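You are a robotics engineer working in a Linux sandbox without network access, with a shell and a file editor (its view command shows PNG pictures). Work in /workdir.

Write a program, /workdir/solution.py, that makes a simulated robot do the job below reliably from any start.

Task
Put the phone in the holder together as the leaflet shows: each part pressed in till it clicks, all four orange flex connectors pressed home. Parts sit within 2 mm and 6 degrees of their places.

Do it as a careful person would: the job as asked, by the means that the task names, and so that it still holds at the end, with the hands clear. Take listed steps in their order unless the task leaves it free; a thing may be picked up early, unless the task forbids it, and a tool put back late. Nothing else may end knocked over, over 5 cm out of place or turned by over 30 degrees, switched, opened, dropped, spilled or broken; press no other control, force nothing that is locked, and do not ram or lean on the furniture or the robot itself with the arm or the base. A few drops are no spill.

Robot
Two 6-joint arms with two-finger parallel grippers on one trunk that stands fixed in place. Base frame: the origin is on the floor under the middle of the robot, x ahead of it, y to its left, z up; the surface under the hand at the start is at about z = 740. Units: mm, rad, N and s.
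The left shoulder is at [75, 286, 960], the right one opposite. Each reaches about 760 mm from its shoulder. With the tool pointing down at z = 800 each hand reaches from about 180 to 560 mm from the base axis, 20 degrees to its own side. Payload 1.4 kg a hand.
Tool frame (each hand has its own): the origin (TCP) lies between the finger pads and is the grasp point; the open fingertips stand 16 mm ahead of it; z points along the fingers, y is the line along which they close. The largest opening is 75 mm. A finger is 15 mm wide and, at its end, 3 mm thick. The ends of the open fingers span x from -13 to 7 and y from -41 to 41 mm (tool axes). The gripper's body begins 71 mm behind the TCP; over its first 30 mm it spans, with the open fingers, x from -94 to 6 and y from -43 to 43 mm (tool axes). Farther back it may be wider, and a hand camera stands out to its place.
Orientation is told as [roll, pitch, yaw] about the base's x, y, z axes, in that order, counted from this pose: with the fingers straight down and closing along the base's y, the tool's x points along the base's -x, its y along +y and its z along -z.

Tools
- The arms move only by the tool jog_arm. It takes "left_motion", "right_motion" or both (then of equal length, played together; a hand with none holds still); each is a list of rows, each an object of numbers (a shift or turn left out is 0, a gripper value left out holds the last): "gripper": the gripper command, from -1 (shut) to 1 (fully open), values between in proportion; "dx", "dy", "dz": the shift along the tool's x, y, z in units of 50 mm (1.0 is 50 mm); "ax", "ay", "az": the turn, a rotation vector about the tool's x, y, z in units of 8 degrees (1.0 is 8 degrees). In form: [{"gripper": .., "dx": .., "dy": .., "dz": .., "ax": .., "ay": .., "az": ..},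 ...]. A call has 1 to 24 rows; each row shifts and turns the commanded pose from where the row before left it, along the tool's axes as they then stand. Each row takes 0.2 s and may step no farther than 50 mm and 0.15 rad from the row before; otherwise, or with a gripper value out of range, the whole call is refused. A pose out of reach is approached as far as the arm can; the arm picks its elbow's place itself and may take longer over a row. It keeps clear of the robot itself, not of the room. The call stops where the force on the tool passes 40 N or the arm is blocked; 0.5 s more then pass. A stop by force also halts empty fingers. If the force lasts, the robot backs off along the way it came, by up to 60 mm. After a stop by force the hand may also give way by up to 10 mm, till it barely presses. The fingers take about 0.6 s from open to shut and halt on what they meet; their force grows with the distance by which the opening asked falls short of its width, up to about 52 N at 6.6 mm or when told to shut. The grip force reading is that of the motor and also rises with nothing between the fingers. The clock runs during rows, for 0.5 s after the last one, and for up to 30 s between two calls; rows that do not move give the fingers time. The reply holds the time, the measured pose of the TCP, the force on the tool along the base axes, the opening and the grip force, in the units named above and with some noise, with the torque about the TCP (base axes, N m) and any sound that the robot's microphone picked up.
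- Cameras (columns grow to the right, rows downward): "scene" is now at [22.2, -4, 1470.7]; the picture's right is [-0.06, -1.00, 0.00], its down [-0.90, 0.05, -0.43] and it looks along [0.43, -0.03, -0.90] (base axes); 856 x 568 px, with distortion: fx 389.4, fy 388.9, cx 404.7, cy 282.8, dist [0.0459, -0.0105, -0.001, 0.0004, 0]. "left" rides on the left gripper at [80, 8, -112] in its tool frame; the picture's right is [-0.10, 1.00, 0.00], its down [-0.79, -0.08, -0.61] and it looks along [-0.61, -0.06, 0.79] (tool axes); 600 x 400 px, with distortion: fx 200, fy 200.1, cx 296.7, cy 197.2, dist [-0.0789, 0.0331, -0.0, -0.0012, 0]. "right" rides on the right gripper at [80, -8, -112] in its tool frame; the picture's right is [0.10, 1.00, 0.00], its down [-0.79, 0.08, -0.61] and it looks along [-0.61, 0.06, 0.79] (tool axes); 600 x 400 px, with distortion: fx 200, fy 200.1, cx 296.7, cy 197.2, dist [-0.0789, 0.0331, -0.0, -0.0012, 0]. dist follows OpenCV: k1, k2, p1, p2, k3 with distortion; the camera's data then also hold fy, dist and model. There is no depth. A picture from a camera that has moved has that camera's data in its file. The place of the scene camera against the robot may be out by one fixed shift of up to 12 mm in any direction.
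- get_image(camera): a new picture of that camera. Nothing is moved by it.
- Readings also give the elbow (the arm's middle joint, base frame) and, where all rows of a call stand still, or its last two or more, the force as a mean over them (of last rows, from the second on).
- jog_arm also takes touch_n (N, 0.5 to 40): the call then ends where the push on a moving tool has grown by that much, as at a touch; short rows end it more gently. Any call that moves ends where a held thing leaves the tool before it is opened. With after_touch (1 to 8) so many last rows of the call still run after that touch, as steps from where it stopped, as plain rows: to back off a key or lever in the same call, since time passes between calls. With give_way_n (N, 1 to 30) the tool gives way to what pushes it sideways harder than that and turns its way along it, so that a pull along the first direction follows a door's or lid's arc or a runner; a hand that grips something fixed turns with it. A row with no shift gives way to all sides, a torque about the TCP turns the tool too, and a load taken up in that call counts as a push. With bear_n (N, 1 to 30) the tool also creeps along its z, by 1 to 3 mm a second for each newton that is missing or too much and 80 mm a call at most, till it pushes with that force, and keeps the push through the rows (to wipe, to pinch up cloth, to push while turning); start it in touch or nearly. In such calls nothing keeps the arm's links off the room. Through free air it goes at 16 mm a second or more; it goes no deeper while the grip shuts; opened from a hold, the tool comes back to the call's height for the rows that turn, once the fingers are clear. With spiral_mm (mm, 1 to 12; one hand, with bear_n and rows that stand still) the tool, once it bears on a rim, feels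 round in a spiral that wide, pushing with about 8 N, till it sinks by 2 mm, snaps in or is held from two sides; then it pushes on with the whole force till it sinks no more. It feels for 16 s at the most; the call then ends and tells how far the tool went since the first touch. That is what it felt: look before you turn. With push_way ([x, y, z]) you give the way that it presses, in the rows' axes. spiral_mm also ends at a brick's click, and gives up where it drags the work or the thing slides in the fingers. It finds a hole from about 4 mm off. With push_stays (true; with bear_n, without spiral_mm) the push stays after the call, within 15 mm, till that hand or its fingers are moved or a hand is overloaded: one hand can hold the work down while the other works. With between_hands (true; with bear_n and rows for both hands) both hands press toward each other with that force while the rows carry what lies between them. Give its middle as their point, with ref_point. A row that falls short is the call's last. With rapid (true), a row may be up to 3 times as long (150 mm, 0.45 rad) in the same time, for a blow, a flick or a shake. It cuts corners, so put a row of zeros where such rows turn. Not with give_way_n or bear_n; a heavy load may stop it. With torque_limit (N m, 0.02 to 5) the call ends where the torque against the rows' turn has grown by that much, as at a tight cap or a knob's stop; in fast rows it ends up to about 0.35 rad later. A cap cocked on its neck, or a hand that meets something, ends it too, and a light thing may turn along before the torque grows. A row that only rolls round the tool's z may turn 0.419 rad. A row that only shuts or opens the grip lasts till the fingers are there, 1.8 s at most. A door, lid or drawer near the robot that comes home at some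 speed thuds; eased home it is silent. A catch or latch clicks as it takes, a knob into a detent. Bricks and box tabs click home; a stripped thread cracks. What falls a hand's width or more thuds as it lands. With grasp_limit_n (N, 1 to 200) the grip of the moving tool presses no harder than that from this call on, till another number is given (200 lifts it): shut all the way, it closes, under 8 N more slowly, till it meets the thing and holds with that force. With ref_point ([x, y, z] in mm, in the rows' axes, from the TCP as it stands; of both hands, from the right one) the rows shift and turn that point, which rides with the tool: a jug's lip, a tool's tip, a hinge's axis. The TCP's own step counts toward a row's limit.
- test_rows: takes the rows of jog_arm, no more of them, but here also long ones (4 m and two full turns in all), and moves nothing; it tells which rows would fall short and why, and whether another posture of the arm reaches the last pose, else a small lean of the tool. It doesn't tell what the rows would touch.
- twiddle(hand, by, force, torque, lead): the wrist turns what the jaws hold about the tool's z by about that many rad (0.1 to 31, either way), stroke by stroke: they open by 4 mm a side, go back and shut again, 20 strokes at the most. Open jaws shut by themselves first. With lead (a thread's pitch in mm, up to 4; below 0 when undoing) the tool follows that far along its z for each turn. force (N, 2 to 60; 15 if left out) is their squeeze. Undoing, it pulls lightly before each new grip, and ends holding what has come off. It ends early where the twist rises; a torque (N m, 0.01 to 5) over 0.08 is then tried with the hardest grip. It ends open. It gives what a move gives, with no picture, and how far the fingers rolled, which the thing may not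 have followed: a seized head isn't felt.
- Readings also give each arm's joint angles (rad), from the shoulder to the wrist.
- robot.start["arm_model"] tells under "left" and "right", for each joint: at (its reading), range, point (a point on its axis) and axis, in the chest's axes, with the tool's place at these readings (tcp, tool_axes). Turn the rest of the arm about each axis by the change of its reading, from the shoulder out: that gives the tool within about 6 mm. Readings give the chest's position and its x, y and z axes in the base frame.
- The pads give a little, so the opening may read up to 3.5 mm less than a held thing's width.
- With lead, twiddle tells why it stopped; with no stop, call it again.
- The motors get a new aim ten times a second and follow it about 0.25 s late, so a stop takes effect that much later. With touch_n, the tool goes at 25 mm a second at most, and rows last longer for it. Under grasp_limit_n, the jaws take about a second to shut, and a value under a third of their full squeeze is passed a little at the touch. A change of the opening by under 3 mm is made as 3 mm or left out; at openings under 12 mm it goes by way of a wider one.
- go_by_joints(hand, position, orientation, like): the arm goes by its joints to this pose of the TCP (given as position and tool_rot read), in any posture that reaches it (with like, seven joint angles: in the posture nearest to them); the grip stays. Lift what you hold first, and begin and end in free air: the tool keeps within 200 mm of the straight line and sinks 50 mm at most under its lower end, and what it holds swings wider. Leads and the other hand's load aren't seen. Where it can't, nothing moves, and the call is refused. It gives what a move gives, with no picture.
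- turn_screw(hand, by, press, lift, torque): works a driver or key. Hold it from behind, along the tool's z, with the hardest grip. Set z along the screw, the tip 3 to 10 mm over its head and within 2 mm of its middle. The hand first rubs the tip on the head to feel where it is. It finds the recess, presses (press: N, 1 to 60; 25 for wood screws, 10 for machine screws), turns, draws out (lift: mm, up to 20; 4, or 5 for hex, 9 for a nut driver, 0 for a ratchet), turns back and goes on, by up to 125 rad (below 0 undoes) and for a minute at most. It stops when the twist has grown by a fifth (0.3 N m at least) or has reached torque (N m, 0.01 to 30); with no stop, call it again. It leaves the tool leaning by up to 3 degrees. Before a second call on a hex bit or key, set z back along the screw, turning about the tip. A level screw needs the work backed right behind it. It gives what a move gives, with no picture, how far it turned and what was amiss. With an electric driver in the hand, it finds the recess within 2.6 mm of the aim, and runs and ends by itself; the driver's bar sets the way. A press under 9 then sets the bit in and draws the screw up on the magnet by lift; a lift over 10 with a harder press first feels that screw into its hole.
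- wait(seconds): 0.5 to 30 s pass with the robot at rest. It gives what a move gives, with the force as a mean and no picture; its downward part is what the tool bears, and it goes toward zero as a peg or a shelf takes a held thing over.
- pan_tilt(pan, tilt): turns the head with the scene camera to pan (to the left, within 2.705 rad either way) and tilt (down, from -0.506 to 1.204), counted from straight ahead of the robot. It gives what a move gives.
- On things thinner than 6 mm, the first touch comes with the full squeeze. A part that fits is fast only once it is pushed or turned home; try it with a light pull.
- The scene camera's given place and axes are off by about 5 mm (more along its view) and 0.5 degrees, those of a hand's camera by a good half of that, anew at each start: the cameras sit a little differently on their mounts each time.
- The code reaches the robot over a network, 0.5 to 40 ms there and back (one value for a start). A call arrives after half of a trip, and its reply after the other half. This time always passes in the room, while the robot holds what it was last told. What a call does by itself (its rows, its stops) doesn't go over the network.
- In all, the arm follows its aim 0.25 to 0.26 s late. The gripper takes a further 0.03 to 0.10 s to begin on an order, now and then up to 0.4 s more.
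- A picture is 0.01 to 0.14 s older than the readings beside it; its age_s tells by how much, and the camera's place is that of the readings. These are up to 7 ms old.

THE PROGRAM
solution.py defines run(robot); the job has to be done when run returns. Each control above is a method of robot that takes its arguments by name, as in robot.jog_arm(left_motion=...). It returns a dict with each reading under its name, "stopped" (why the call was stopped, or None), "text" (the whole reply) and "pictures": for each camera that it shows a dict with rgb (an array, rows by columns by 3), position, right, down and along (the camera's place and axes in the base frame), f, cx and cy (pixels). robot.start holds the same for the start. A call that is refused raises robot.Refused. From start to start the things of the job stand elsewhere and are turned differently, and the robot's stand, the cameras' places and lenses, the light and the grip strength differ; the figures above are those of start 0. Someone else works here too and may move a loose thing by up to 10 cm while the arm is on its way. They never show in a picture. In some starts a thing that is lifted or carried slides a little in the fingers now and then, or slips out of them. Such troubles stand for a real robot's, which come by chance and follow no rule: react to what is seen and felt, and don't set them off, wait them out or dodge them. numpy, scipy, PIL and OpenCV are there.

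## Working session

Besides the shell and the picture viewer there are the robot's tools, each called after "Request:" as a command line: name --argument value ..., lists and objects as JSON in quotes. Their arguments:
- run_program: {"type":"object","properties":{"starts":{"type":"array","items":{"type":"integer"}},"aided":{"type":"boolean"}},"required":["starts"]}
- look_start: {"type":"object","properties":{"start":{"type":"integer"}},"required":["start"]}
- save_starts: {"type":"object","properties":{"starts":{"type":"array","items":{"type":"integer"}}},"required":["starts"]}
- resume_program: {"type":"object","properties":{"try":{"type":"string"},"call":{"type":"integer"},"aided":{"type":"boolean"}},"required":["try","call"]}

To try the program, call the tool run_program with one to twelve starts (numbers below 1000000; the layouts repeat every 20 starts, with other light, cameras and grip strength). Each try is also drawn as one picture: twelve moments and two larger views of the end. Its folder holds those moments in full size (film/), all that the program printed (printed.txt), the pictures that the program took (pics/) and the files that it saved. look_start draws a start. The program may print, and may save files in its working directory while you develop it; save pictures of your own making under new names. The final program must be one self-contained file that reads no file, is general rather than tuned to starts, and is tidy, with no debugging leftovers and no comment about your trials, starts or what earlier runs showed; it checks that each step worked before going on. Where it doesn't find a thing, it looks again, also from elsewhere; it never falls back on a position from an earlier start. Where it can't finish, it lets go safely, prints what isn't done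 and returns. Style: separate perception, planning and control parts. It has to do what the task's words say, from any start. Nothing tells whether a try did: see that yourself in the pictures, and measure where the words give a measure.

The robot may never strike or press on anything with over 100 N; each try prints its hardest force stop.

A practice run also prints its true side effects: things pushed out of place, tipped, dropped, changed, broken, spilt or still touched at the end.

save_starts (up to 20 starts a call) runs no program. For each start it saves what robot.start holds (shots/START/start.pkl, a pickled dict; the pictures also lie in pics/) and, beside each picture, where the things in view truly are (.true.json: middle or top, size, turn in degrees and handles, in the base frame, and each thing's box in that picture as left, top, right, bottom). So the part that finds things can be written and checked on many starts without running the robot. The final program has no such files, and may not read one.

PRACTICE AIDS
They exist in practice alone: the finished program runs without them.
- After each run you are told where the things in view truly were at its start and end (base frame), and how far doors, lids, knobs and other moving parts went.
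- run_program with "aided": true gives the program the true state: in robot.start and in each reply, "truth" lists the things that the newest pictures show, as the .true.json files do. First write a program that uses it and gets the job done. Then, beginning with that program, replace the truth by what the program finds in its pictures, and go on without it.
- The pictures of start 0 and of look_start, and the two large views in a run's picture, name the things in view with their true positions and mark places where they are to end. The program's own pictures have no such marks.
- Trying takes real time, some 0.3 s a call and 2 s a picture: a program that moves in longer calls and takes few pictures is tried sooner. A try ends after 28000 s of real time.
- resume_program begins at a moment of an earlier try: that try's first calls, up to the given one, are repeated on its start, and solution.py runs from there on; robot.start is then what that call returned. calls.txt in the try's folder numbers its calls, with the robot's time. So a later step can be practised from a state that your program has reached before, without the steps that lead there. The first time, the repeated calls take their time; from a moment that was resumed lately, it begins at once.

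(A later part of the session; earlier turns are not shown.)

```bash
cd /workdir && cat src/h_job.py
```

```text
# ---------------------------------------------------------------------------
# Control: the job
# ---------------------------------------------------------------------------

HOVER, CARRY = 14.0, 44.0       # the fingertips' height over what is looked at, and when crossing over
GRIP_FORCE, PIVOT_FORCE, DRAG_FORCE = 15.0, 6.0, 10.0
PLAY, FLEX = 1.0, 0.35          # how far the readings move while the fingertips stay: at once, and per newton
PRESS_FORCES = (12, 19, 25, 29, 31, 33)
SWAYS = [(1, 0), (-1, 0), (0, 1), (0, -1), (0, 0)]


class Job:
    def __init__(self, robot):
        self.robot, self.world, self.sounds = robot, World(), []
        self.arms = [Arm(robot, side, self.sounds) for side in ("left", "right")]
        self.active = self.arms[0]

    # -- getting about --------------------------------------------------------

    def park(self, arm):
        """Take a hand up and back to its own side."""
        rest = arm.calibration.to_workplace @ tool_pose((240, 340 * arm.sign, TABLE + 190))
        arm.move(raised(arm.tool, max(0.0, 80 - tip_of(arm.tool)[2])), rest, rest=0)

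    def use(self, arm):
        if self.active is not arm:
            self.park(self.active)
        self.active = arm

    def go(self, arm, goal, **options):
        """Approach a pose from wherever the hand is, crossing over at carrying height."""
        self.use(arm)
        here, via = arm.tool, []
        twist = twist_between(here, goal)
        if np.linalg.norm(twist[:2]) > 12 or np.linalg.norm(twist[3:]) > 0.25:
            start, end = (raised(p, max(0.0, CARRY - tip_of(p)[2])) for p in (here, raised(goal, RUN_UP_LENGTH)))
            via = [start, start, end, end]
            if tip_of(start)[2] > CARRY + 40:
                via.insert(-2, raised(end, 40))
        return arm.approach(goal, via, **options)

    def look(self, arm, held=(), view=None):
        """Take a picture with a hand's camera and find where that camera is."""
        view = view or snapshot(arm)
        locate_camera(arm, self.world, view, held)
        even_out(view, self.world.bodies())
        return view

    def look_at(self, spot, close=False, loose=()):
        """Look at a spot; loose lists point sets round what cannot tell where the camera is."""
        arm, tool = viewpoint(self.arms, np.asarray(spot, float), self.active, close)
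        self.go(arm, tool, opening=75)
        return self.look(arm, [apply(inverse(arm.tool), points) for points in loose])

    # -- getting to know the place and the hands ---------------------------------

    def get_bearings(self):
        for arm in self.arms:
            self.park(arm)
        for pan, tilt in ((None, None), (0.0, 1.1), (0.4, 1.0), (-0.4, 1.0), (0.0, 0.85)):
            if pan is not None:
                self.robot.pan_tilt(pan=pan, tilt=tilt)
            workplace = find_workplace(self.world, self.robot.get_image(camera="scene")["pictures"]["scene"])
            if workplace is not None:
                break
        else:
            raise Trouble("the holder and the mats are not to be seen")
        for arm in self.arms:
            arm.calibration = Calibration(arm.kinematics, workplace)
        for arm in self.arms[::-1]:
            self.calibrate(arm)

    def calibrate(self, arm):
        """Find a hand's camera on the hand, the hand in the workplace, and its fingertips' height."""
        self.use(arm)
        arm.move(nearest_reachable(arm, [(-70 - 20 * k, (60 + 25 * k) * arm.sign) for k in range(5)], 120),
                 rest=2, opening=75)
        view = snapshot(arm)
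        fit_mount(arm, [view], [])
        self.look(arm, view=view)
        bare = [(x, y * arm.sign) for x, y in ((-100, 85), (-125, 95), (-88, 100))]
        arm.approach(nearest_reachable(arm, [(-135, 75 * arm.sign)], 55))
        views = [self.look(arm)]
        arm.grip(16)
        arm.play([{}])
        views.append(self.look(arm))
        fit_mount(arm, views, self.world.bodies())
        arm.grip(0, grasp_limit_n=GRIP_FORCE)
        touch = raised(nearest_reachable(arm, bare, -5), 5)
        arm.approach(raised(touch, 20))
        self.look(arm)
        arm.approach(raised(touch, 3))
        arm.push_on(8)
        self.look(arm)
        height = apply(arm.tool, [(NEAR_EDGE, 0, TIP), (FAR_EDGE, 0, TIP)])[:, 2].min()
        sight = (0, 0, TIP) - arm.mount[:3, 3]
        remount(arm, shifted(arm.mount, -sight * height / sight[2]))
        arm.leave()

    # -- finding parts ---------------------------------------------------------------

    def search(self, part):
        """Look for a part: where it was lost, on its own mat, round the holder, on the other mat."""
        side = math.copysign(1, part.post[1, 3])
        rounds = [([(x, 225 * side) for x in (-80, -20, 40)], mat_region(side)),
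                  ([(-110, 0), (-15, 45), (-15, -45), (45, 0)], (-185, 100, -125, 125)),
                  ([(x, -225 * side) for x in (-80, -20, 40)], mat_region(-side)),
                  ([(x, y * side) for x in (-130, 30) for y in (160, 300)], mat_region(side))]
        if part.last_seen is not None:
            x, y = part.last_seen
            near = (max(x - 70, -185), min(x + 70, 100), y - 70, y + 70)
            rounds.insert(0, ([(x, y), (x - 35, y + 25), (x - 35, y - 25)], near))
        for spots, region in rounds:
            survey(self.world, part, [self.look_at((*spot, 0)) for spot in spots], region)
            if part.pose is not None:
                part.side_in_doubt = part.may_have_tumbled
                return
        part.misses.clear()

    def check_side(self, part):
        """Look closely at a part that may have tumbled, to see which side is up."""
        part.side_in_doubt = False
        views = [self.look_at(part.pose[:3, 3] + (0, y, 0), close=True) for y in (-12, 12)]
        part.pose = fit_part(self.world, part, part.pose, views)
        part.upside_down = marks_shown(self.world, part, views) < MARKED - 0.05 * part.swings

    # -- moving parts ------------------------------------------------------------------

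    def transfer(self, part):
        """Take a part to its seat, or to a place from which it can be gripped better."""
        try:
            plan, relief = self.hover_over(part)
            start, hold = part.pose, self.pick_up(plan.arm, part, plan.grasp)
        except Trouble:
            if part.pose is not None:
                part.lose(None if len(part.misses) == 2 else part.pose[:2, 3])
            raise
        arm, width = plan.arm, plan.grasp.width
        part.lose(start[:2, 3])
        try:
            if plan.target is None:
                self.swing_over(arm, part, swing_poses(part, start, hold, plan.grasp.lean)[0], hold)
            else:
                self.put_down(arm, part, hold, width, plan.target, relief)
        except Trouble:
            part.lose(tip_of(arm.tool))
            if arm.holds(width):
                self.put_down(arm, part, hold, width, start, relief)
            elif arm.holds_flat(part.thickness):
                self.lay_down(arm, part)
            raise

    def hover_over(self, part):
        """Plan a transfer, and see from just over the part that the plan still holds."""
        for _ in range(4):
            plan, relief = plan_transfer(self.world, self.arms, part, self.active)
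            arm, grasp, planned = plan.arm, plan.grasp, part.pose
            self.go(arm, raised(planned @ inverse(grasp.hold), HOVER), opening=max(grasp.opening, 26))
            view = self.look(arm)
            confirm(self.world, part, view)
            keep_track(self.world, view, part)
            if part.pose is None:
                raise Trouble(f"the {part.name} is no longer where it was")
            relief = Relief(self.world.bodies(part))
            fingers = apply(part.pose @ inverse(grasp.hold), finger_points(grasp.width, grasp.opening))
            if (np.linalg.norm(twist_between(planned, part.pose) * (1, 1, 1, 20, 20, 20)) < 4
                    and relief.rise_needed(fingers) < 0.7):
                break
        return plan, relief

    def pick_up(self, arm, part, grasp):
        """Grip a part; returns its pose in the tool frame."""
        tool = part.pose @ inverse(grasp.hold)
        part.grips.append(tool)
        part.misses.append(tool)
        error = arm.approach(raised(tool, 1.5), tolerance=1.3, opening=grasp.opening)
        arm.push_on(max(0.5, 1.9 + error[2]))
        hold = pose((inverse(arm.tool) @ part.pose)[:3, 3] * (1, 0, 1), grasp.hold[:3, :3])
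        arm.grip(0, grasp_limit_n=GRIP_FORCE)
        arm.leave()
        if arm.holds(grasp.width):
            part.misses.clear()
            return hold
        if arm.holds_flat(part.thickness) and not at_frame_wall(tip_of(arm.tool)):
            self.lay_down(arm, part)
        else:
            arm.grip(grasp.opening)
        raise Trouble(f"the fingers missed the {part.name}")

    def lay_down(self, arm, part):
        """Let a part that has rolled on edge between the fingers tip over in a free place."""
        tool = plan_lay_down(self.world, arm, part)
        part.lose(tip_of(tool))
        part.misses.clear()
        self.go(arm, tool, stride=20)
        arm.grip(30)

    def swing_over(self, arm, part, poses, hold):
        """Turn the held part over along these poses of the tool."""
        part.swings += 1
        self.go(arm, raised(poses[0], SWING_PRESS + 8), stride=20)
        self.look(arm, held=[apply(hold, part.box * 1.05)])
        arm.approach(raised(poses[0], SWING_PRESS + 1), tolerance=1.0)
        arm.grip(0, grasp_limit_n=PIVOT_FORCE)
        arm.move(*poses)
        arm.grip(arm.opening + 12)
        part.upside_down = False
        self.back_off()

    def put_down(self, arm, part, hold, width, target, relief):
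        """Carry the held part to target, let it go, and see where it has come to lie."""
        release = release_pose(target, hold, width, relief)[0]
        self.go(arm, raised(release, 6), stride=30)
        view = self.look(arm, held=[apply(hold, part.box * 1.05)])
        hold = in_hand(self.world, part, arm.tool, hold, view)
        release = release_pose(target, hold, width, relief)[0]
        arm.approach(release, tolerance=0.65)
        if not arm.holds(width):
            raise Trouble(f"the {part.name} slipped out")
        let_go = arm.tool @ hold
        arm.grip(release_opening(release, width, relief))
        arm.leave()
        arm.approach(raised(release, HOVER))
        if width < 26:
            arm.grip(30)
        self.observe(arm, part, pose((*let_go[:2, 3], target[2, 3]), target[:3, :3]))

    def observe(self, arm, part, *expected):
        """See where a part lies that the hand has just left; its place is unknown if it is not there."""
        part.pose = expected[0]
        view = self.look(arm)
        part.pose, part.views = best_fit(self.world, part, expected, view), [view]
        if part.pose[2, 3] > PLATE and rides_on_stop(frame_shifts(self.world, view)) and self.seat_frame():
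            return part.lose(expected[0][:2, 3])
        doubtful = evidence(self.world, part, part.pose, [view])[1] < CONVINCING
        if doubtful or part.over_seat and off_seat(part) > 0.6 and part.size[:2].max() < 16:
            part.views.append(self.look_at(part.pose[:3, 3], close=True))
            part.pose = fit_part(self.world, part, part.pose, part.views)
        if max(evidence(self.world, part, part.pose, [view])[1] for view in part.views) < PRESENT:
            part.lose(expected[0][:2, 3])

    def seat_frame(self):
        """Push the phone's frame back wherever it rides on a stop of the holder; returns whether it did."""
        pushes = np.zeros(len(BY_STOPS))
        for _ in range(12):
            shifts = frame_shifts(self.world, self.look_at((0, 0, FLOOR), loose=[frame_rim(4.0)]))
            if not rides_on_stop(shifts):
                return pushes.any()
            stop = np.argmax((shifts * (UP + 2 * OUTWARD)).sum(1) - 1.5 * pushes)
            pushes[stop] += 1
            arm, start, end = plan_push(self.arms, stop, shifts[stop], Relief([self.world.fixed]), self.active)
            try:
                self.use(arm)
                arm.grip(0)
                self.go(arm, start, tolerance=1.2)
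                arm.move(end, stride=4)
                arm.move(start, stride=8)
            except Trouble:
                self.back_off()
        raise Trouble("the phone's frame does not lie in its holder")

    # -- pressing ------------------------------------------------------------------------

    def press(self, arm, gap, sway=0.0):
        """Press down ever harder till something clicks; at last a share of the force goes to all sides."""
        arm.touch_down(gap)
        for force in PRESS_FORCES:
            if not arm.latched and arm.force[2] < PRESS_FORCES[-1] - 3:
                arm.bear(-force * UP)
        if sway and not arm.latched:
            arm.bear(*[24 * np.array([sway * x, sway * y, -1]) for x, y in SWAYS for _ in range(2)])
        arm.leave()

    def put_fingers_over(self, part):
        """Bring a shut hand to just over the middle of a part; returns the arm and its pose in touch."""
        top = apply(part.pose, (0, 0, part.size[2] if part.flank > 1.5 else part.flank + 1.2))
        arm, tool = plan_press(self.arms, top, Relief(self.world.bodies(part)), self.active,
                               lean_cost=6.0 if part.small else 3.5, failed=part.presses)
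        self.use(arm)
        arm.grip(0)
        if arm.opening > 3:
            arm.grip(75)
            part.lose(tip_of(arm.tool))
            raise Trouble(f"the {part.name} was left hanging in the fingers")
        if np.linalg.norm(twist_between(arm.tool, tool) * (1, 1, 0, 100, 100, 100)) > 35:
            self.go(arm, raised(tool, HOVER))
            self.look(arm)
        error = self.go(arm, raised(tool, 2), tolerance=0.8 if part.small else 1.3)
        return arm, tool, 2 + error[2]

    def lift_off(self, arm, tool, part, *expected):
        """Take the fingers off a part and, unless it has clicked home, see where it lies."""
        arm.approach(raised(tool, HOVER))
        if not arm.latched:
            arm.grip(40)
            self.observe(arm, part, *expected)

    def press_home(self, part):
        arm, tool, gap = self.put_fingers_over(part)
        part.presses.append(tool)
        self.press(arm, gap, 0.2)
        self.lift_off(arm, tool, part, part.pose)
        part.side_in_doubt = part.may_have_tumbled and len(part.presses) % 3 == 0 and not self.sounds

    def drag(self, part):
        """Slide a part towards its seat under the shut fingers."""
        way = (part.seat - part.pose)[:3, 3] * (1, 1, 0)
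        arm, tool, gap = self.put_fingers_over(part)
        arm.touch_down(gap)
        arm.bear(-DRAG_FORCE * UP)
        start = tip_of(arm.tool)
        for pull in np.arange(0.1, 1.0, 0.04) * DRAG_FORCE:
            arm.bear(pull * unit(way) - DRAG_FORCE * UP)
            moved = (tip_of(arm.tool) - start) @ unit(way) - PLAY - pull * FLEX
            if moved > np.linalg.norm(way) or arm.force[2] < 0 or arm.latched:
                break
        arm.bear(-DRAG_FORCE * UP)
        arm.move(raised(arm.tool, RUN_UP_LENGTH))
        self.lift_off(arm, tool, part, *[shifted(part.pose, share * way) for share in (1, 0.5, 0)])

    def fit_in(self, part):
        """Bring a part to its seat and press it home, starting over from wherever it gets to."""
        failure, transfers, presses, drags, vain = None, 0, 0, 0, 0
        self.sounds.clear()
        for _ in range(40):
            if vain > 2:
                raise Trouble(f"the {part.name} is not to be found")
            try:
                if part.pose is None:
                    self.search(part)
                    vain += part.pose is None
                elif part.side_in_doubt:
                    self.check_side(part)
                elif part.upside_down:
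                    self.transfer(part)
                elif presses < (1 if self.sounds else 3) and off_seat(part) < 1 + 0.2 * max(0, transfers - 2):
                    presses += 1
                    self.press_home(part)
                elif drags + (part.flank > 1.5) < transfers and can_be_dragged(part):
                    drags, presses = drags + 1, 0
                    self.drag(part)
                else:
                    transfers, presses = transfers + 1, 0
                    self.transfer(part)
            except Trouble as trouble:
                failure = trouble
                self.back_off()
            if self.active.latched:
                part.settle_in()
                return
        raise failure or Trouble(f"the {part.name} does not click home")

    def back_off(self):
        """Let go of whatever is held and lift the hand."""
        arm = self.active
        with contextlib.suppress(Trouble):
            if arm.opening > 1:
                arm.grip(arm.opening + 4)
        for _ in range(6):
            with contextlib.suppress(Trouble):
                arm.move(raised(arm.tool, max(3.0, CARRY - tip_of(arm.tool)[2])), stride=10)
                arm.resume()
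                if tip_of(arm.tool)[2] > CARRY - 6:
                    return

    def plug_in(self, flap):
        """Sweep an open connector down from behind with the shut fingers, and press it home."""
        self.sounds.clear()
        for _ in range(4):
            along, relief = flap.hinge[:3, 1], Relief([self.world.fixed])
            arm, tool = plan_press(self.arms, apply(flap.hinge, (0, PLUG_AT, 0)), relief, self.active, (0.0,))
            behind = shifted(tool, 5 * UP - along * (PLUG_AT + 12))
            try:
                self.use(arm)
                arm.grip(0)
                self.go(arm, raised(behind, HOVER))
                self.look(arm)
                arm.approach(behind, tolerance=1.3)
                arm.move(shifted(tool, 5 * UP + along * 4.5), stride=6)
                arm.approach(raised(tool, 3), tolerance=1.1)
                self.press(arm, 4.0)
                arm.approach(raised(tool, HOVER))
                arm.grip(40)
                flap.angle = flap_angle(self.world, flap, self.look(arm))
            except Trouble:
                self.back_off()
            if flap.angle < 0.4:
                flap.angle, flap.done = 0.0, True
                return
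        raise Trouble(f"the {flap.name} does not stay down")

    def assemble(self):
        self.get_bearings()
        for name in ORDER:
            if name in self.world.parts:
                self.fit_in(self.world.parts[name])
            else:
                self.plug_in(self.world.connectors[name])
        self.seat_frame()


def run(robot):
    job = Job(robot)
    try:
        job.assemble()
    except (Trouble, robot.Refused) as trouble:
        things = {**job.world.parts, **job.world.connectors}
        left = [name for name in ORDER if not things[name].done] or ["seating the frame"]
        print(f"Stopped: {trouble}. Not done: {', '.join(left)}.")
    with contextlib.suppress(Trouble, robot.Refused):
        job.back_off()
        job.park(job.active)
```

```bash
cd /workdir && cat src/g_plan.py && cat dev/x2.py
```

```text
# ---------------------------------------------------------------------------
# Planning
# ---------------------------------------------------------------------------

LEANS = (0.0, 0.15, 0.3, 0.45, 0.6, -0.15, -0.3, -0.45, -0.6)
CLEARANCES = ((9, 2.5, 0), (6, 2.5, 0.6), (6, 1.5, 1.6), (4, 1, 3))    # room in the jaws, room round them, cost
CATCH = 1.2           # a part rests this far above its seat till it is pressed
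SEAT_SHIFT, SEAT_TURN = 1.6, 0.08       # how well a part must lie to be pressed
PART_GAP, FINGER_GAP = 1.0, 1.8         # the least room under a part and under a finger when letting go
OTHER_WAY_ROUND = 3.0   # the cost of seating a part in another turn than the nearest
REPEAT_COST = 0.75      # the cost of a grip like an earlier one; it counts twice if that one missed
PINCH_COST = 4.0        # the cost of a grip that may catch what the part lies on
RELAY_COST = 5.0        # the cost of putting a part down to grip it anew
MAT_END, LEAFLET_SLOPE = 90.0, 0.65     # the hand keeps off the leaflet, which stands behind the mats
HAND_CORNERS = np.array([(x, y, z) for x, z in ((-94, -71), (-60, -40), (-4.5, 16), (95, -95), (6, 16))
                         for y in (-45, 45)], float)

BODY_FRONT, BODY_TOP = 192.0, 872.0     # the hand and its camera keep off the robot's own stand
CAMERA_AT = (80, 0, -112)

SWING_PRESS = 2.5       # how far the hand aims too low while it swings a part over its end

Grasp = namedtuple("Grasp", "hold width opening cost at_end lean")
Transfer = namedtuple("Transfer", "arm grasp target cost")


@functools.lru_cache(maxsize=None)
def finger_points(narrow, wide):
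    """Points on the undersides of both fingers between two openings (tool axes)."""
    profile = np.array([(6.5, -9.6, 7.7), (6.5, TIP, 2.6), (FAR_EDGE, TIP, 2.6), (-18.9, 1.8, 6), (-30, -11, 9)])
    points = []
    for start, end in zip(profile, profile[1:]):
        for x, z, thickness in np.linspace(start, end, 9):
            for y in np.linspace(narrow / 2, wide / 2 + thickness, math.ceil((wide - narrow) / 2 + thickness)):
                points += [(x, y, z), (x, -y, z)]
    return np.array(points)


def least_opening(width):
    return max(width + 4, 13.0)


def release_opening(tool, width, relief):
    """How wide the fingers can open at this pose to let go."""
    roomy = [width + room for room in (7, 10)
             if relief.rise_needed(apply(tool, finger_points(width, width + room)), 1.5) < -FINGER_GAP - 0.7]
    return min(max([least_opening(width), *roomy]), 75.0)


def strain(arm, tool):
    """A cost for bringing the arm to this pose; infinite where it cannot or must not go."""
    hand = apply(tool, HAND_CORNERS)
    if (hand[:, 0] > MAT_END + LEAFLET_SLOPE * hand[:, 2]).any():
        return math.inf
    joints, miss = arm.joints_for(tool, Calibration.MIDDLE)
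    room = np.minimum(joints - arm.kinematics.limits[0], arm.kinematics.limits[1] - joints)
    if miss > 0.1 or room.min() < 0.08 or joints[ELBOW] < LEAST_BEND:
        return math.inf
    x, _, z = apply(arm.kinematics.forward(joints)[0], [CAMERA_AT, (6, 43, -71), (6, -43, -71)]).T
    if ((x < BODY_FRONT) & (z < BODY_TOP)).any():
        return math.inf
    return 4 * max(0.0, 0.95 - joints[ELBOW]) + 4 * max(0.0, 0.25 - room.min()) + 0.5 * max(0.0, joints[0] - 0.7)


def grasp_frame(part, turn, lean, slide, height):
    """The tool's pose in a part's frame: pads centred slide ahead, lowest corner at height."""
    axes = rotation((0, 0, turn)) @ rotation((0, -lean, 0)) @ TOOL_DOWN
    corner = np.array([NEAR_EDGE if lean >= 0 else FAR_EDGE, 0, TIP])
    wedge = min(NEAR_EDGE - FAR_EDGE, (part.flank - max(height, 0)) / max(math.tan(abs(lean)), 1e-3))
    ahead = slide - math.copysign(0.47 * wedge, lean)
    return pose((ahead * math.cos(turn), ahead * math.sin(turn), height) - axes @ corner, axes)


def grip_offsets(part, reach):
    """Where along a part the pads may lie, as shares of its reach, and whether that is its very end."""
    offsets = [] if part.round else [(share, False) for share in (0.3, 0.6) if share * reach <= 8]
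    if reach < 12:
        offsets.append((0.6 if part.round else 1 + 1.5 / reach, True))
    return [(0.0, False)] + [(sign * share, at_end) for share, at_end in offsets for sign in (-1, 1)]


def may_pinch(relief, tool, width, opening):
    """Whether the fingers could come down too far here, and would then shut on something else."""
    shut, wide = (apply(raised(tool, -2), finger_points(gap, gap)) for gap in (width - 0.25, opening))
    return relief.rise_needed(shut, 0) > 0 > relief.rise_needed(wide, 0)


def grasps(part, at, relief):
    """The ways to grip a part that lies at this pose without touching anything else."""
    wanted = min(part.flank - 2.4, 1.5)
    for turn in np.linspace(0, 2 * math.pi, 12 if part.round else 4, endpoint=False):
        along, width = part.size[:2] if abs(math.cos(turn)) > 0.5 else part.size[1::-1]
        for lean, (share, at_end) in itertools.product(LEANS, grip_offsets(part, along / 2)):
            if width > 65 or at_end and lean:
                continue
            tool = at @ grasp_frame(part, turn, lean, share * along / 2, wanted)
            repeats = sum(np.linalg.norm(twist_between(tool, earlier) * (1, 1, 0, 30, 30, 30)) < 6
                          for earlier in part.grips + part.misses)
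            cost = (2.5 * abs(lean) + 0.5 * (lean < 0) + 1.2 * abs(share) + 2 * at_end
                    + 6 * abs(tool[2, 1]) + 3 * max(0.0, 0.85 + tool[2, 2]) + REPEAT_COST * repeats)
            for room, margin, tightness in CLEARANCES:
                opening = max(width + room, 13.0)
                rise = max(0.0, relief.rise_needed(apply(tool, finger_points(width, opening)), margin)) / at[2, 2]
                if wanted + rise <= max(part.flank - 1.8, 0.01):
                    hold = inverse(grasp_frame(part, turn, lean, share * along / 2, wanted + rise))
                    risky = may_pinch(relief, at @ inverse(hold), width, opening)
                    yield Grasp(hold, width, opening, cost + tightness + PINCH_COST * risky, at_end, lean)
                    if not risky:
                        break


def release_pose(target, hold, width, relief):
    """The tool's pose for letting go over target, and how far the part then drops."""
    tool = target @ inverse(hold)
    fingers = apply(tool, finger_points(width, least_opening(width)))
    drop = max(PART_GAP, relief.rise_needed(fingers) + FINGER_GAP)
    return raised(tool, drop), drop


def best_transfer(arms, at, options, targets, relief, favoured=None, bound=math.inf):
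    """The cheapest way to take a part from at to one of the targets [(pose, cost)], or None."""
    candidates = []
    for grasp, (target, extra) in itertools.product(options, targets):
        release, drop = release_pose(target, grasp.hold, grasp.width, relief)
        turned = abs(yaw_of(release @ pose(axes=TOOL_DOWN)))
        if turned < 2.6:
            cost = grasp.cost + extra + 0.6 * (drop - PART_GAP) + 0.5 * turned
            candidates += [(cost + 0.6 * (arm is not favoured), arm, grasp, target, release) for arm in arms]
    best, known = None, {}
    for cost, arm, grasp, target, release in sorted(candidates, key=lambda candidate: candidate[0]):
        if cost >= bound:
            break
        for tool in (at @ inverse(grasp.hold), release):
            key = (arm.side, tool[:3, :3].round(2).tobytes(), tool is release, target[:2, 3].tobytes())
            if cost < bound:
                cost += known[key] if key in known else known.setdefault(key, strain(arm, tool))
        if cost < bound:
            best, bound = Transfer(arm, grasp, target, cost), cost
    return best


def seat_targets(part, at):
    """The poses from which the part can be pressed home; the least turn from at costs nothing."""
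    period, seat = 2 * math.pi / part.turns, raised(part.seat, CATCH)
    nearest = round(wrapped(yaw_of(at) - yaw_of(seat)) / period)
    return [(seat @ flat_pose(0, 0, 0, (nearest + k) * period), OTHER_WAY_ROUND * (k > 0)) for k in range(part.turns)]


def off_seat(part):
    """How far a part lies off its seat, as a share of what is allowed before pressing."""
    off = inverse(part.seat) @ part.pose
    turn = abs(wrapped(yaw_of(off), 2 * math.pi / part.turns))
    swing = turn * np.linalg.norm(part.size[:2]) / 2
    return max(np.linalg.norm(off[:2, 3]) / SEAT_SHIFT, turn / SEAT_TURN, swing / SEAT_SHIFT)


def can_be_dragged(part):
    """Whether a part lies a little beside its seat, and would slide there under a fingertip."""
    off = (part.pose - part.seat)[:3, 3]
    return abs(off[2]) < 4 and 1.0 < np.linalg.norm(off[:2]) < min(7.0, 0.45 * part.size[:2].min())


def has_room(relief, spot, radius, allowance=0.1):
    """Whether nothing round a spot stands higher than it by more than allowance."""
    points = np.array([(r * math.cos(a), r * math.sin(a), 0) for r in np.linspace(0, radius, 12)
                       for a in np.linspace(0, 2 * math.pi, 60)])
    return relief.rise_needed(points + spot, 3) < allowance


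def at_frame_wall(point):
    return point[2] < FRAME_TOP + 2 and abs((np.abs(point[:2]) - FRAME_HALF).max()) < 6


def resting_places(world, part):
    """Free places where the part can be put down between two grips."""
    relief = Relief(world.bodies(part))
    radius = np.linalg.norm(part.size[:2]) / 2
    if part.flank < 1.5:
        spots = [(*other.post[:3, 3], 0.0) for other in world.parts.values()
                 if min(other.size[:2]) > 0.65 * min(part.size[:2])]
        radius += 4
    else:
        spots = [(x, y, 0.0, 0.0) for x in (-72 - radius, -110 - radius) for y in (0, -60, 60)]
        radius += 10
    return [flat_pose(*spot) for spot in spots if has_room(relief, spot[:3], radius)]


def swing_poses(part, at, hold, lean):
    """The tool's poses that turn a part over where it lay, and how far the part sticks out.

    The hand leans the other way, so that the part's free end hangs down, stands that end on
    the ground, and goes over it in an arc while the part pivots between the fingers.
    """
    swung = at @ inverse(hold) @ pose(axes=rotation((0, 2 * lean, 0)))
    ahead = np.sign(lean) * unit(np.cross(swung[:3, 1], UP))
    pivot = apply(swung, (NEAR_EDGE - 1.2 if lean > 0 else FAR_EDGE + 1.2, 0, TIP - 0.8))
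    foot = min(apply(swung @ hold, part.box), key=lambda corner: corner[2]) - pivot
    length, poses = math.hypot(foot @ ahead, foot[2]), []
    for angle in np.linspace(math.atan2(-foot[2], foot @ ahead), 2.6, 10):
        way = length * (math.sin(angle) * UP - (0.5 + math.cos(angle)) * ahead) - SWING_PRESS * UP
        tool = shifted(swung, at[:3, 3] + way - pivot)
        poses.append(raised(tool, max(0.0, at[2, 3] + 0.5 - apply(tool, finger_points(0, 0))[:, 2].min())))
    return poses, length


def best_swing(arms, part, options, relief, favoured):
    """The cheapest way to turn a part over where it lies; None where there is no room for that."""
    best = None
    if has_room(relief, part.pose[:3, 3], np.linalg.norm(part.size[:2]) / 2 + 8, 1.0):
        for grasp, arm in itertools.product([grasp for grasp in options if abs(grasp.lean) == max(LEANS)], arms):
            poses, length = swing_poses(part, part.pose, grasp.hold, grasp.lean)
            turned = abs(yaw_of(poses[0] @ pose(axes=TOOL_DOWN)))
            cost = grasp.cost - length + 0.6 * (arm is not favoured) + 0.5 * turned
            if best is None or cost < best.cost:
                cost += sum(strain(arm, tool) for tool in (part.pose @ inverse(grasp.hold), poses[0], poses[-1]))
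                if cost < (best.cost if best else math.inf):
                    best = Transfer(arm, grasp, None, cost)
    return best


def plan_lay_down(world, arm, part):
    """The pose, leaning sideways, in which to let go of a part that is held by its faces."""
    height = np.linalg.norm(part.size[:2]) / 2 + 2
    tools = [tool_pose(place[:3, 3] + height * UP, yaw) @ pose(axes=rotation((roll, 0, 0)))
             for place in resting_places(world, part) for yaw in (0.0, 0.8, -0.8) for roll in (0.6, -0.6)]
    return min(tools, key=lambda tool: strain(arm, tool) + np.linalg.norm(twist_between(arm.tool, tool) * LEVER) / 300)


def plan_transfer(world, arms, part, favoured):
    """How to bring a part to its seat, or else to a place from which it can be brought there.

    For a part that lies upside down, a plan with no target turns it over.
    """
    relief = Relief(world.bodies(part))
    options = list(grasps(part, part.pose, relief))
    doubt = 2 * RELAY_COST * (tilt_of(part.pose) > 0.17)
    targets = [(target, cost + doubt) for target, cost in seat_targets(part, part.pose)]
    if part.upside_down:
        best = best_swing(arms, part, options, relief, favoured)
    else:
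        firm = [grasp for grasp in options if not grasp.at_end]
        best = best_transfer(arms, part.pose, firm, targets, relief, favoured)
    if best and (part.upside_down or best.cost < RELAY_COST + 2):
        return best, relief
    for place in resting_places(world, part):
        for turn in (0.0, 0.6, -0.6, 1.57, -1.57):
            rest = place @ flat_pose(0, 0, 0, turn)
            bound = (best.cost if best else math.inf) - RELAY_COST
            first = best_transfer(arms, part.pose, options, [(raised(rest, 0.3), 0.0)], relief, favoured, bound)
            if first:
                firm = [grasp for grasp in grasps(part, rest, relief) if not grasp.at_end]
                targets = seat_targets(part, rest)
                second = best_transfer(arms, rest, firm, targets, relief, first.arm, bound - first.cost)
                if second:
                    best = first._replace(cost=first.cost + second.cost + RELAY_COST)
                    break
    if best is None:
        raise Trouble(f"no way was found to grip the {part.name} and bring it to its seat")
    return best, relief


def pressing_pose(spot, yaw, lean):
    """The tool with the lowest part of its shut fingers on spot."""
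    contact = NEAR_EDGE if lean > 0 else FAR_EDGE if lean < 0 else (NEAR_EDGE + FAR_EDGE) / 2
    return tool_pose(spot, yaw, lean) @ pose((-contact, 0, 0))


def plan_press(arms, spot, relief, favoured, yaws=(0.0, 0.5, -0.5, 1.57, -1.57), lean_cost=3.5, failed=()):
    """The arm and the pose with which to press on spot; poses like those that failed are shunned."""
    best = (math.inf, None, None)
    for arm, yaw, lean in itertools.product(arms, yaws, LEANS):
        tool = pressing_pose(spot, yaw, lean)
        cost = lean_cost * abs(lean) + 0.5 * (lean != 0) + 0.5 * (lean < 0) + 0.2 * abs(yaw)
        cost += 0.3 * np.linalg.norm(twist_between(arm.tool, tool)[3:]) if arm is favoured else 0.9
        cost += 3 * max(0.0, relief.rise_needed(apply(tool, finger_points(-SHUT_OVERLAP, -SHUT_OVERLAP))))
        cost += 0.7 * sum(np.linalg.norm(twist_between(other, tool)[3:]) < 0.35 for other in failed)
        if cost < best[0]:
            cost += strain(arm, tool)
            if cost < best[0]:
                best = (cost, arm, tool)
    if best[1] is None:
        raise Trouble(f"no hand can press at {np.round(spot)}")
    return best[1:]


def plan_push(arms, stop, shift, relief, favoured):
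    """The arm, and the poses between which its shut fingers push the phone's frame off a stop."""
    spot, outward = BY_STOPS[stop], OUTWARD[stop]
    yaws = (1.57, -1.57) if outward[0] < 0 else (0.0,)      # the fingers' far edge slopes too much to push with
    arm, tool = plan_press(arms, spot + 14 * outward, relief, favoured, yaws)
    fingers = apply(tool, finger_points(-SHUT_OVERLAP, -SHUT_OVERLAP)) - spot
    start, end = (clearance - (fingers[fingers[:, 2] < height] @ outward).min()
                  for clearance, height in ((max(shift @ outward, 0) + 7, 12), (-9, 5)))
    return arm, shifted(tool, start * outward), shifted(tool, end * outward)


def viewpoint(arms, spot, favoured, close=False):
    """The arm and the pose from which a hand's camera looks steeply down on spot (x, y, z).

    Leaning the hand ahead brings its camera down for a close look.
    """
    height, leans, sight = (38.0, (0.6, 0.45, 0.3, 0.15, 0.0), -0.75) if close else (47.0, LEANS[:4], -0.385)
    best = (math.inf, None, None)
    for arm, yaw, lean in itertools.product(arms, (0.0, 0.8, -0.8, 1.57, -1.57), leans):
        tool = tool_pose((0, 0, height), yaw, lean)
        camera = tool @ arm.mount
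        ray = camera[:3, :3] @ (0, sight, 1)
        tool = shifted(tool, spot - camera[:3, 3] - ray * (spot[2] - camera[2, 3]) / ray[2])
        cost = 4 * abs(lean - leans[0]) + 0.4 * abs(yaw) + 0.6 * (arm is not favoured)
        if cost < best[0]:
            best = min(best, (cost + strain(arm, tool), arm, tool), key=lambda choice: choice[0])
    if best[1] is None:
        raise Trouble(f"no hand can look at {np.round(spot)}")
    return best[1:]


def nearest_reachable(arm, spots, height):
    """The tool's pose over the first of these spots that the arm reaches with ease."""
    poses = [(tool_pose((*spot, height), lean=lean), 0.3 * k + 6 * lean)
             for k, spot in enumerate(spots) for lean in LEANS[:3]]
    return min(poses, key=lambda choice: choice[1] + strain(arm, choice[0]))[0]
import pickle, time
LOG=[]; PICS=[]; EV=[]
LAYOUTS=[(376,0),(526,100),(376,100),(476,-50),(426,100),(376,150),(426,50),(376,-50),(476,0),(476,100),(476,50)]
def f1(a,n=1):
    if isinstance(a,(np.ndarray,float,np.floating)): return str(np.round(np.asarray(a,float),n).tolist()).replace(', ',' ').replace('.0 ',' ').replace('-0 ','0 ').replace('.0]',']')
    return str(a)
class Spy:
    def __init__(s,r):
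        s.r=r; s.start=r.start; s.Refused=r.Refused; s.truth={t['name']:t for t in r.start.get('truth',[])}; s.clock=s.tilt=0; s.fresh=set(); s.origin=(0,0); s.out=open('notes.txt','w')
    def __getattr__(s,n):
        def call(**kw):
            out=getattr(s.r,n)(**kw)
            if n=='get_image':
                s.pic=out['pictures'][kw['camera']]; s.fresh={t['name'] for t in out.get('truth') or []}
                for t in out.get('truth') or []: s.truth[t['name']]=t
                if kw['camera']=='scene' and s.truth and s.origin==(0,0): s.origin=max(LAYOUTS,key=lambda o:sum(np.hypot(t['centre'][0]-o[0]-p[0],t['centre'][1]-o[1]-p[1])<4 for t in s.truth.values() for p in POSTS.values()))
            for t in out.get('truth') or []:
                if t['name']=='phone frame' and abs(t['tilt']-s.tilt)>0.5: s.tilt=t['tilt']; note('FRAME',t['centre'],t['tilt'],loud=True)
            s.clock=out.get('clock',s.clock)
            LOG.append((n,kw,{k:v for k,v in out.items() if k not in('pictures','text')}))
            if n!='get_image':
                extra=[l for l in out['text'].split('\n') if not l.startswith(('clock','left_','right_','chest','head','truth','left joints','right joints','heard','stops so far'))]
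                if extra: note('>>',' | '.join(extra)[:200],loud=True)
                if out.get('heard') and 'snap' not in str(out['heard']): note('HEARD',out['heard'],loud=True)
            return out
        return call
def note(tag,*a,loud=False):
    line=' '.join([f'{SPY.clock:.0f} c{len(LOG)} p{len(PICS)-1}',tag,*map(f1,a)]); SPY.out.write(line+'\n'); SPY.out.flush()
    if loud: print(line[:160])
def tr(name,at=None):
    if name not in SPY.fresh: return 'T?'
    t=SPY.truth[name]; c=np.array(t['centre'],float)-(*SPY.origin,740)
    if at is None: return f"T {c[0]:.0f} {c[1]:.0f} {c[2]:.0f} y{t.get('yaw',-90)+90} t{t.get('tilt')} {t.get('now','')}"
    p=JOB.world.parts[name]; e=c-apply(at,(0,0,p.size[2]/2))
    return f"T{f1(e)} y{57.3*wrapped(math.radians(t['yaw']+90)-yaw_of(at),2*math.pi/min(p.turns,4)):.0f} t{t['tilt']}/{57.3*tilt_of(at):.0f}"
def wrap(owner,name):
    def deco(f):
        old=getattr(owner,name) if owner else globals()[name]
        new=lambda *a,**k: f(old,*a,**k)
        setattr(owner,name,new) if owner else globals().__setitem__(name,new)
    return deco
@wrap(Calibration,'learn')
def _(old,cal,slope,surprise,noise):
    SPY.surprise=surprise; old(cal,slope,surprise,noise)
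@wrap(Job,'look')
def _(old,job,arm,held=(),view=None):
    v=old(job,arm,held,view); W=job.world; v.surprise=SPY.surprise; held=[h for h in held if len(h)==8]
    PICS.append(dict(call=len(LOG),side=arm.side,pic=SPY.pic,camera=v.camera,mount=arm.mount,opening=v.opening,blur=arm.blur,joints=arm.joints,surprise=v.surprise,parts={n:p.pose for n,p in W.parts.items()},flaps={n:c.angle for n,c in W.connectors.items()},truth={n:SPY.truth[n] for n in SPY.fresh},tag=TAG[:],hold=HOLD[0] if len(held) else None))
    if len(held): note('held',v.surprise*LEVER,tr(TAG[1],arm.tool@HOLD[0]))
    elif np.abs(v.surprise*LEVER).max()>4 and TAG[0]!='cal': note('surprise',v.surprise*LEVER)
    return v
TAG=['cal','']; HOLD=[None]
@wrap(Job,'calibrate')
def _(old,job,arm):
    h=old(job,arm); note('touch',arm.side,h,arm.force,twist_between(arm.given_mount,arm.mount)*LEVER,arm.blur)
@wrap(Job,'search')
def _(old,job,part):
    TAG[:]='search',part.name; was={n for n,p in job.world.parts.items() if p.pose is not None}; again=part.surveyed
    old(job,part)
    if part.pose is None: note('NOT FOUND',part.name,loud=True)
    else: note('search',part.name,[n[:5] for n,p in job.world.parts.items() if p.pose is not None and n not in was],part.pose[:3,3],part.upside_down,tr(part.name,part.pose),loud=again)
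@wrap(None,'marks_shown')
def _(old,world,part,views):
    m=old(world,part,views); note('MARKS',part.name,f'{m:.2f}',[f'{old(world,part,[v]):.2f}' for v in views],tr(part.name,part.pose),loud=True); return m
@wrap(Job,'lay_down')
def _(old,job,arm,part):
    note('LAY DOWN',part.name,arm.opening,loud=True); old(job,arm,part)
@wrap(Job,'swing_over')
def _(old,job,arm,part,poses,hold):
    note('SWING',part.name,arm.side,tip_of(poses[0]),tip_of(poses[-1]),57*yaw_of(poses[0]@pose(axes=TOOL_DOWN)),poses[0][:3,2],loud=True); n=len(LOG)
    try: old(job,arm,part,poses,hold)
    finally:
        for c,k,o in LOG[n:]:
            if c!='get_image':
                t=[t for t in o.get('truth') or [] if t['name']==part.name]
                note('  sw',len(k[arm.side+'_motion']),np.array(o[arm.side+'_position']),np.array(o[arm.side+'_force']),o[arm.side+'_gripper_width'],t and (t[0]['centre'],t[0]['tilt']))
@wrap(None,'confirm')
def _(old,world,part,view):
    before=part.pose; old(world,part,view)
    if part.pose is None: note('GONE',part.name,tr(part.name,before),loud=True)
    elif part.pose is before: note('TRUSTED',part.name,tr(part.name,before),loud=True)
    else: note('hover',part.name[:8],part.pose[:3,3],twist_between(before,part.pose)[[0,1,2,5]]*(1,1,1,57),f'{evidence(world,part,part.pose,[view])[1]:.2f}',tr(part.name,part.pose))
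@wrap(Job,'transfer')
def _(old,job,part):
    TAG[:]='hover',part.name; old(job,part)
@wrap(Job,'pick_up')
def _(old,job,arm,part,grasp):
    n=len(LOG); h=HOLD[0]=old(job,arm,part,grasp); R=grasp.hold
    note('grip',arm.side[0],(h-R)[:3,3],arm.opening,grasp.width,'lean',float(np.arcsin(R[0,2])),'yaw',57*yaw_of(arm.tool@pose(axes=TOOL_DOWN)),'n',len(LOG)-n); TAG[0]='held'; return h
@wrap(Job,'observe')
def _(old,job,arm,part,*expected):
    TAG[0]='put'; old(job,arm,part,*expected); expected=expected[0]; ref=part.seat if np.linalg.norm((expected-part.seat)[:2,3])<10 else expected
    d=lambda at:np.r_[(at-ref)[:2,3],57.3*wrapped(yaw_of(at)-yaw_of(ref),2*math.pi/part.turns)]
    PICS[-1]['expected']=expected
    if part.pose is None: note('NOT THERE',part.name,d(expected),tr(part.name,ref),loud=True)
    else: note('put',part.name[:8],d(expected),d(part.pose),f'{evidence(job.world,part,part.pose,part.views)[1]:.2f}',tr(part.name,ref),len(part.views),loud=ref is not expected and off_seat(part)>1)
@wrap(Job,'press')
def _(old,job,arm,gap,sway=0):
    n=len(LOG); z=tip_of(arm.tool); old(job,arm,gap,sway); r=arm.latched
    if r and TAG[1] in JOB.world.parts:
        p=JOB.world.parts[TAG[1]]
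        for t in LOG[-1][2].get('truth') or []:
            if t['name']==TAG[1]: FINAL[TAG[1]]=(np.zeros(3),57.3*wrapped(math.radians(t['yaw']+90),2*math.pi/min(4,p.turns)),t['tilt']-2)
    note('press',TAG[1][:8],r,arm.force,z,tip_of(arm.tool)-z,arm.side[0],f'{tilt_of(arm.tool@pose(axes=TOOL_DOWN)):.2f}','n',len(LOG)-n,loud=sway and (not r or any(len(c[1].get(arm.side+'_motion',()))>8 for c in LOG[n:]))); return r
@wrap(Job,'drag')
def _(old,job,part):
    n=len(LOG); old(job,part); note('drag',part.name,len(LOG)-n,loud=True)
@wrap(Job,'plug_in')
def _(old,job,flap):
    TAG[:]='flap',flap.name; old(job,flap)
    if flap.base and SPY.truth:
        job.park(job.active); SPY.pan_tilt(pan=0,tilt=0.54); SPY.get_image(camera='scene'); report()
def report():
    for n,p in JOB.world.parts.items():
        if n in SPY.fresh and p.done:
            t=SPY.truth[n]; e=np.array(t['centre'],float)-(*SPY.origin,740)-apply(p.seat,(0,0,p.size[2]/2)); y=57.3*wrapped(math.radians(t['yaw']+90),2*math.pi/min(4,p.turns))
            FINAL[n]=(e,y,t['tilt'])
FINAL={}
@wrap(None,'flap_angle')
def _(old,world,flap,view):
    a=old(world,flap,view); note('flap',flap.name[:8],float(a),tr(flap.name),loud=a>0.2); return a
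@wrap(None,'frame_shifts')
def _(old,world,view):
    s=old(world,view); t=SPY.truth.get('phone frame') if 'phone frame' in SPY.fresh else None
    if s[:,2].max()>2.4: note('SHIFTS',s[:,2].round(),s[:,:2].mean(0),t and (t['centre'],t['tilt'],t['yaw']),loud=True)
    return s
@wrap(Job,'back_off')
def _(old,job):
    import sys
    if sys.exc_info()[1]: note('TROUBLE',sys.exc_info()[1],loud=True)
    old(job)
_init=Job.__init__
def init(job,robot):
    global JOB; JOB=job; _init(job,robot)
Job.__init__=init
_run=run
def run(robot):
    global SPY; SPY=Spy(robot); t=time.time()
    try:
        _run(SPY)
        SPY.get_image(camera='scene'); W=JOB.world; report()
        if SPY.truth: note('FINAL unseen',[n[:5] for n in W.parts if n not in FINAL],*[f'{n[:5]} {f1(e)} y{y:.0f} t{t}' for n,(e,y,t) in FINAL.items() if np.abs(e).max()>1.3 or abs(y)>2.5 or t>1],loud=True)
        print('done',sum(p.done for p in W.parts.values()),sum(c.done for c in W.connectors.values()),'clock',round(SPY.clock),'calls',len(LOG),'pics',len(PICS),'real',round(time.time()-t),'cpu',round(time.process_time()))
    finally:
        LOG.append(('origin',{},{'origin':SPY.origin})); pickle.dump((LOG,PICS),open('log.pkl','wb'))
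```

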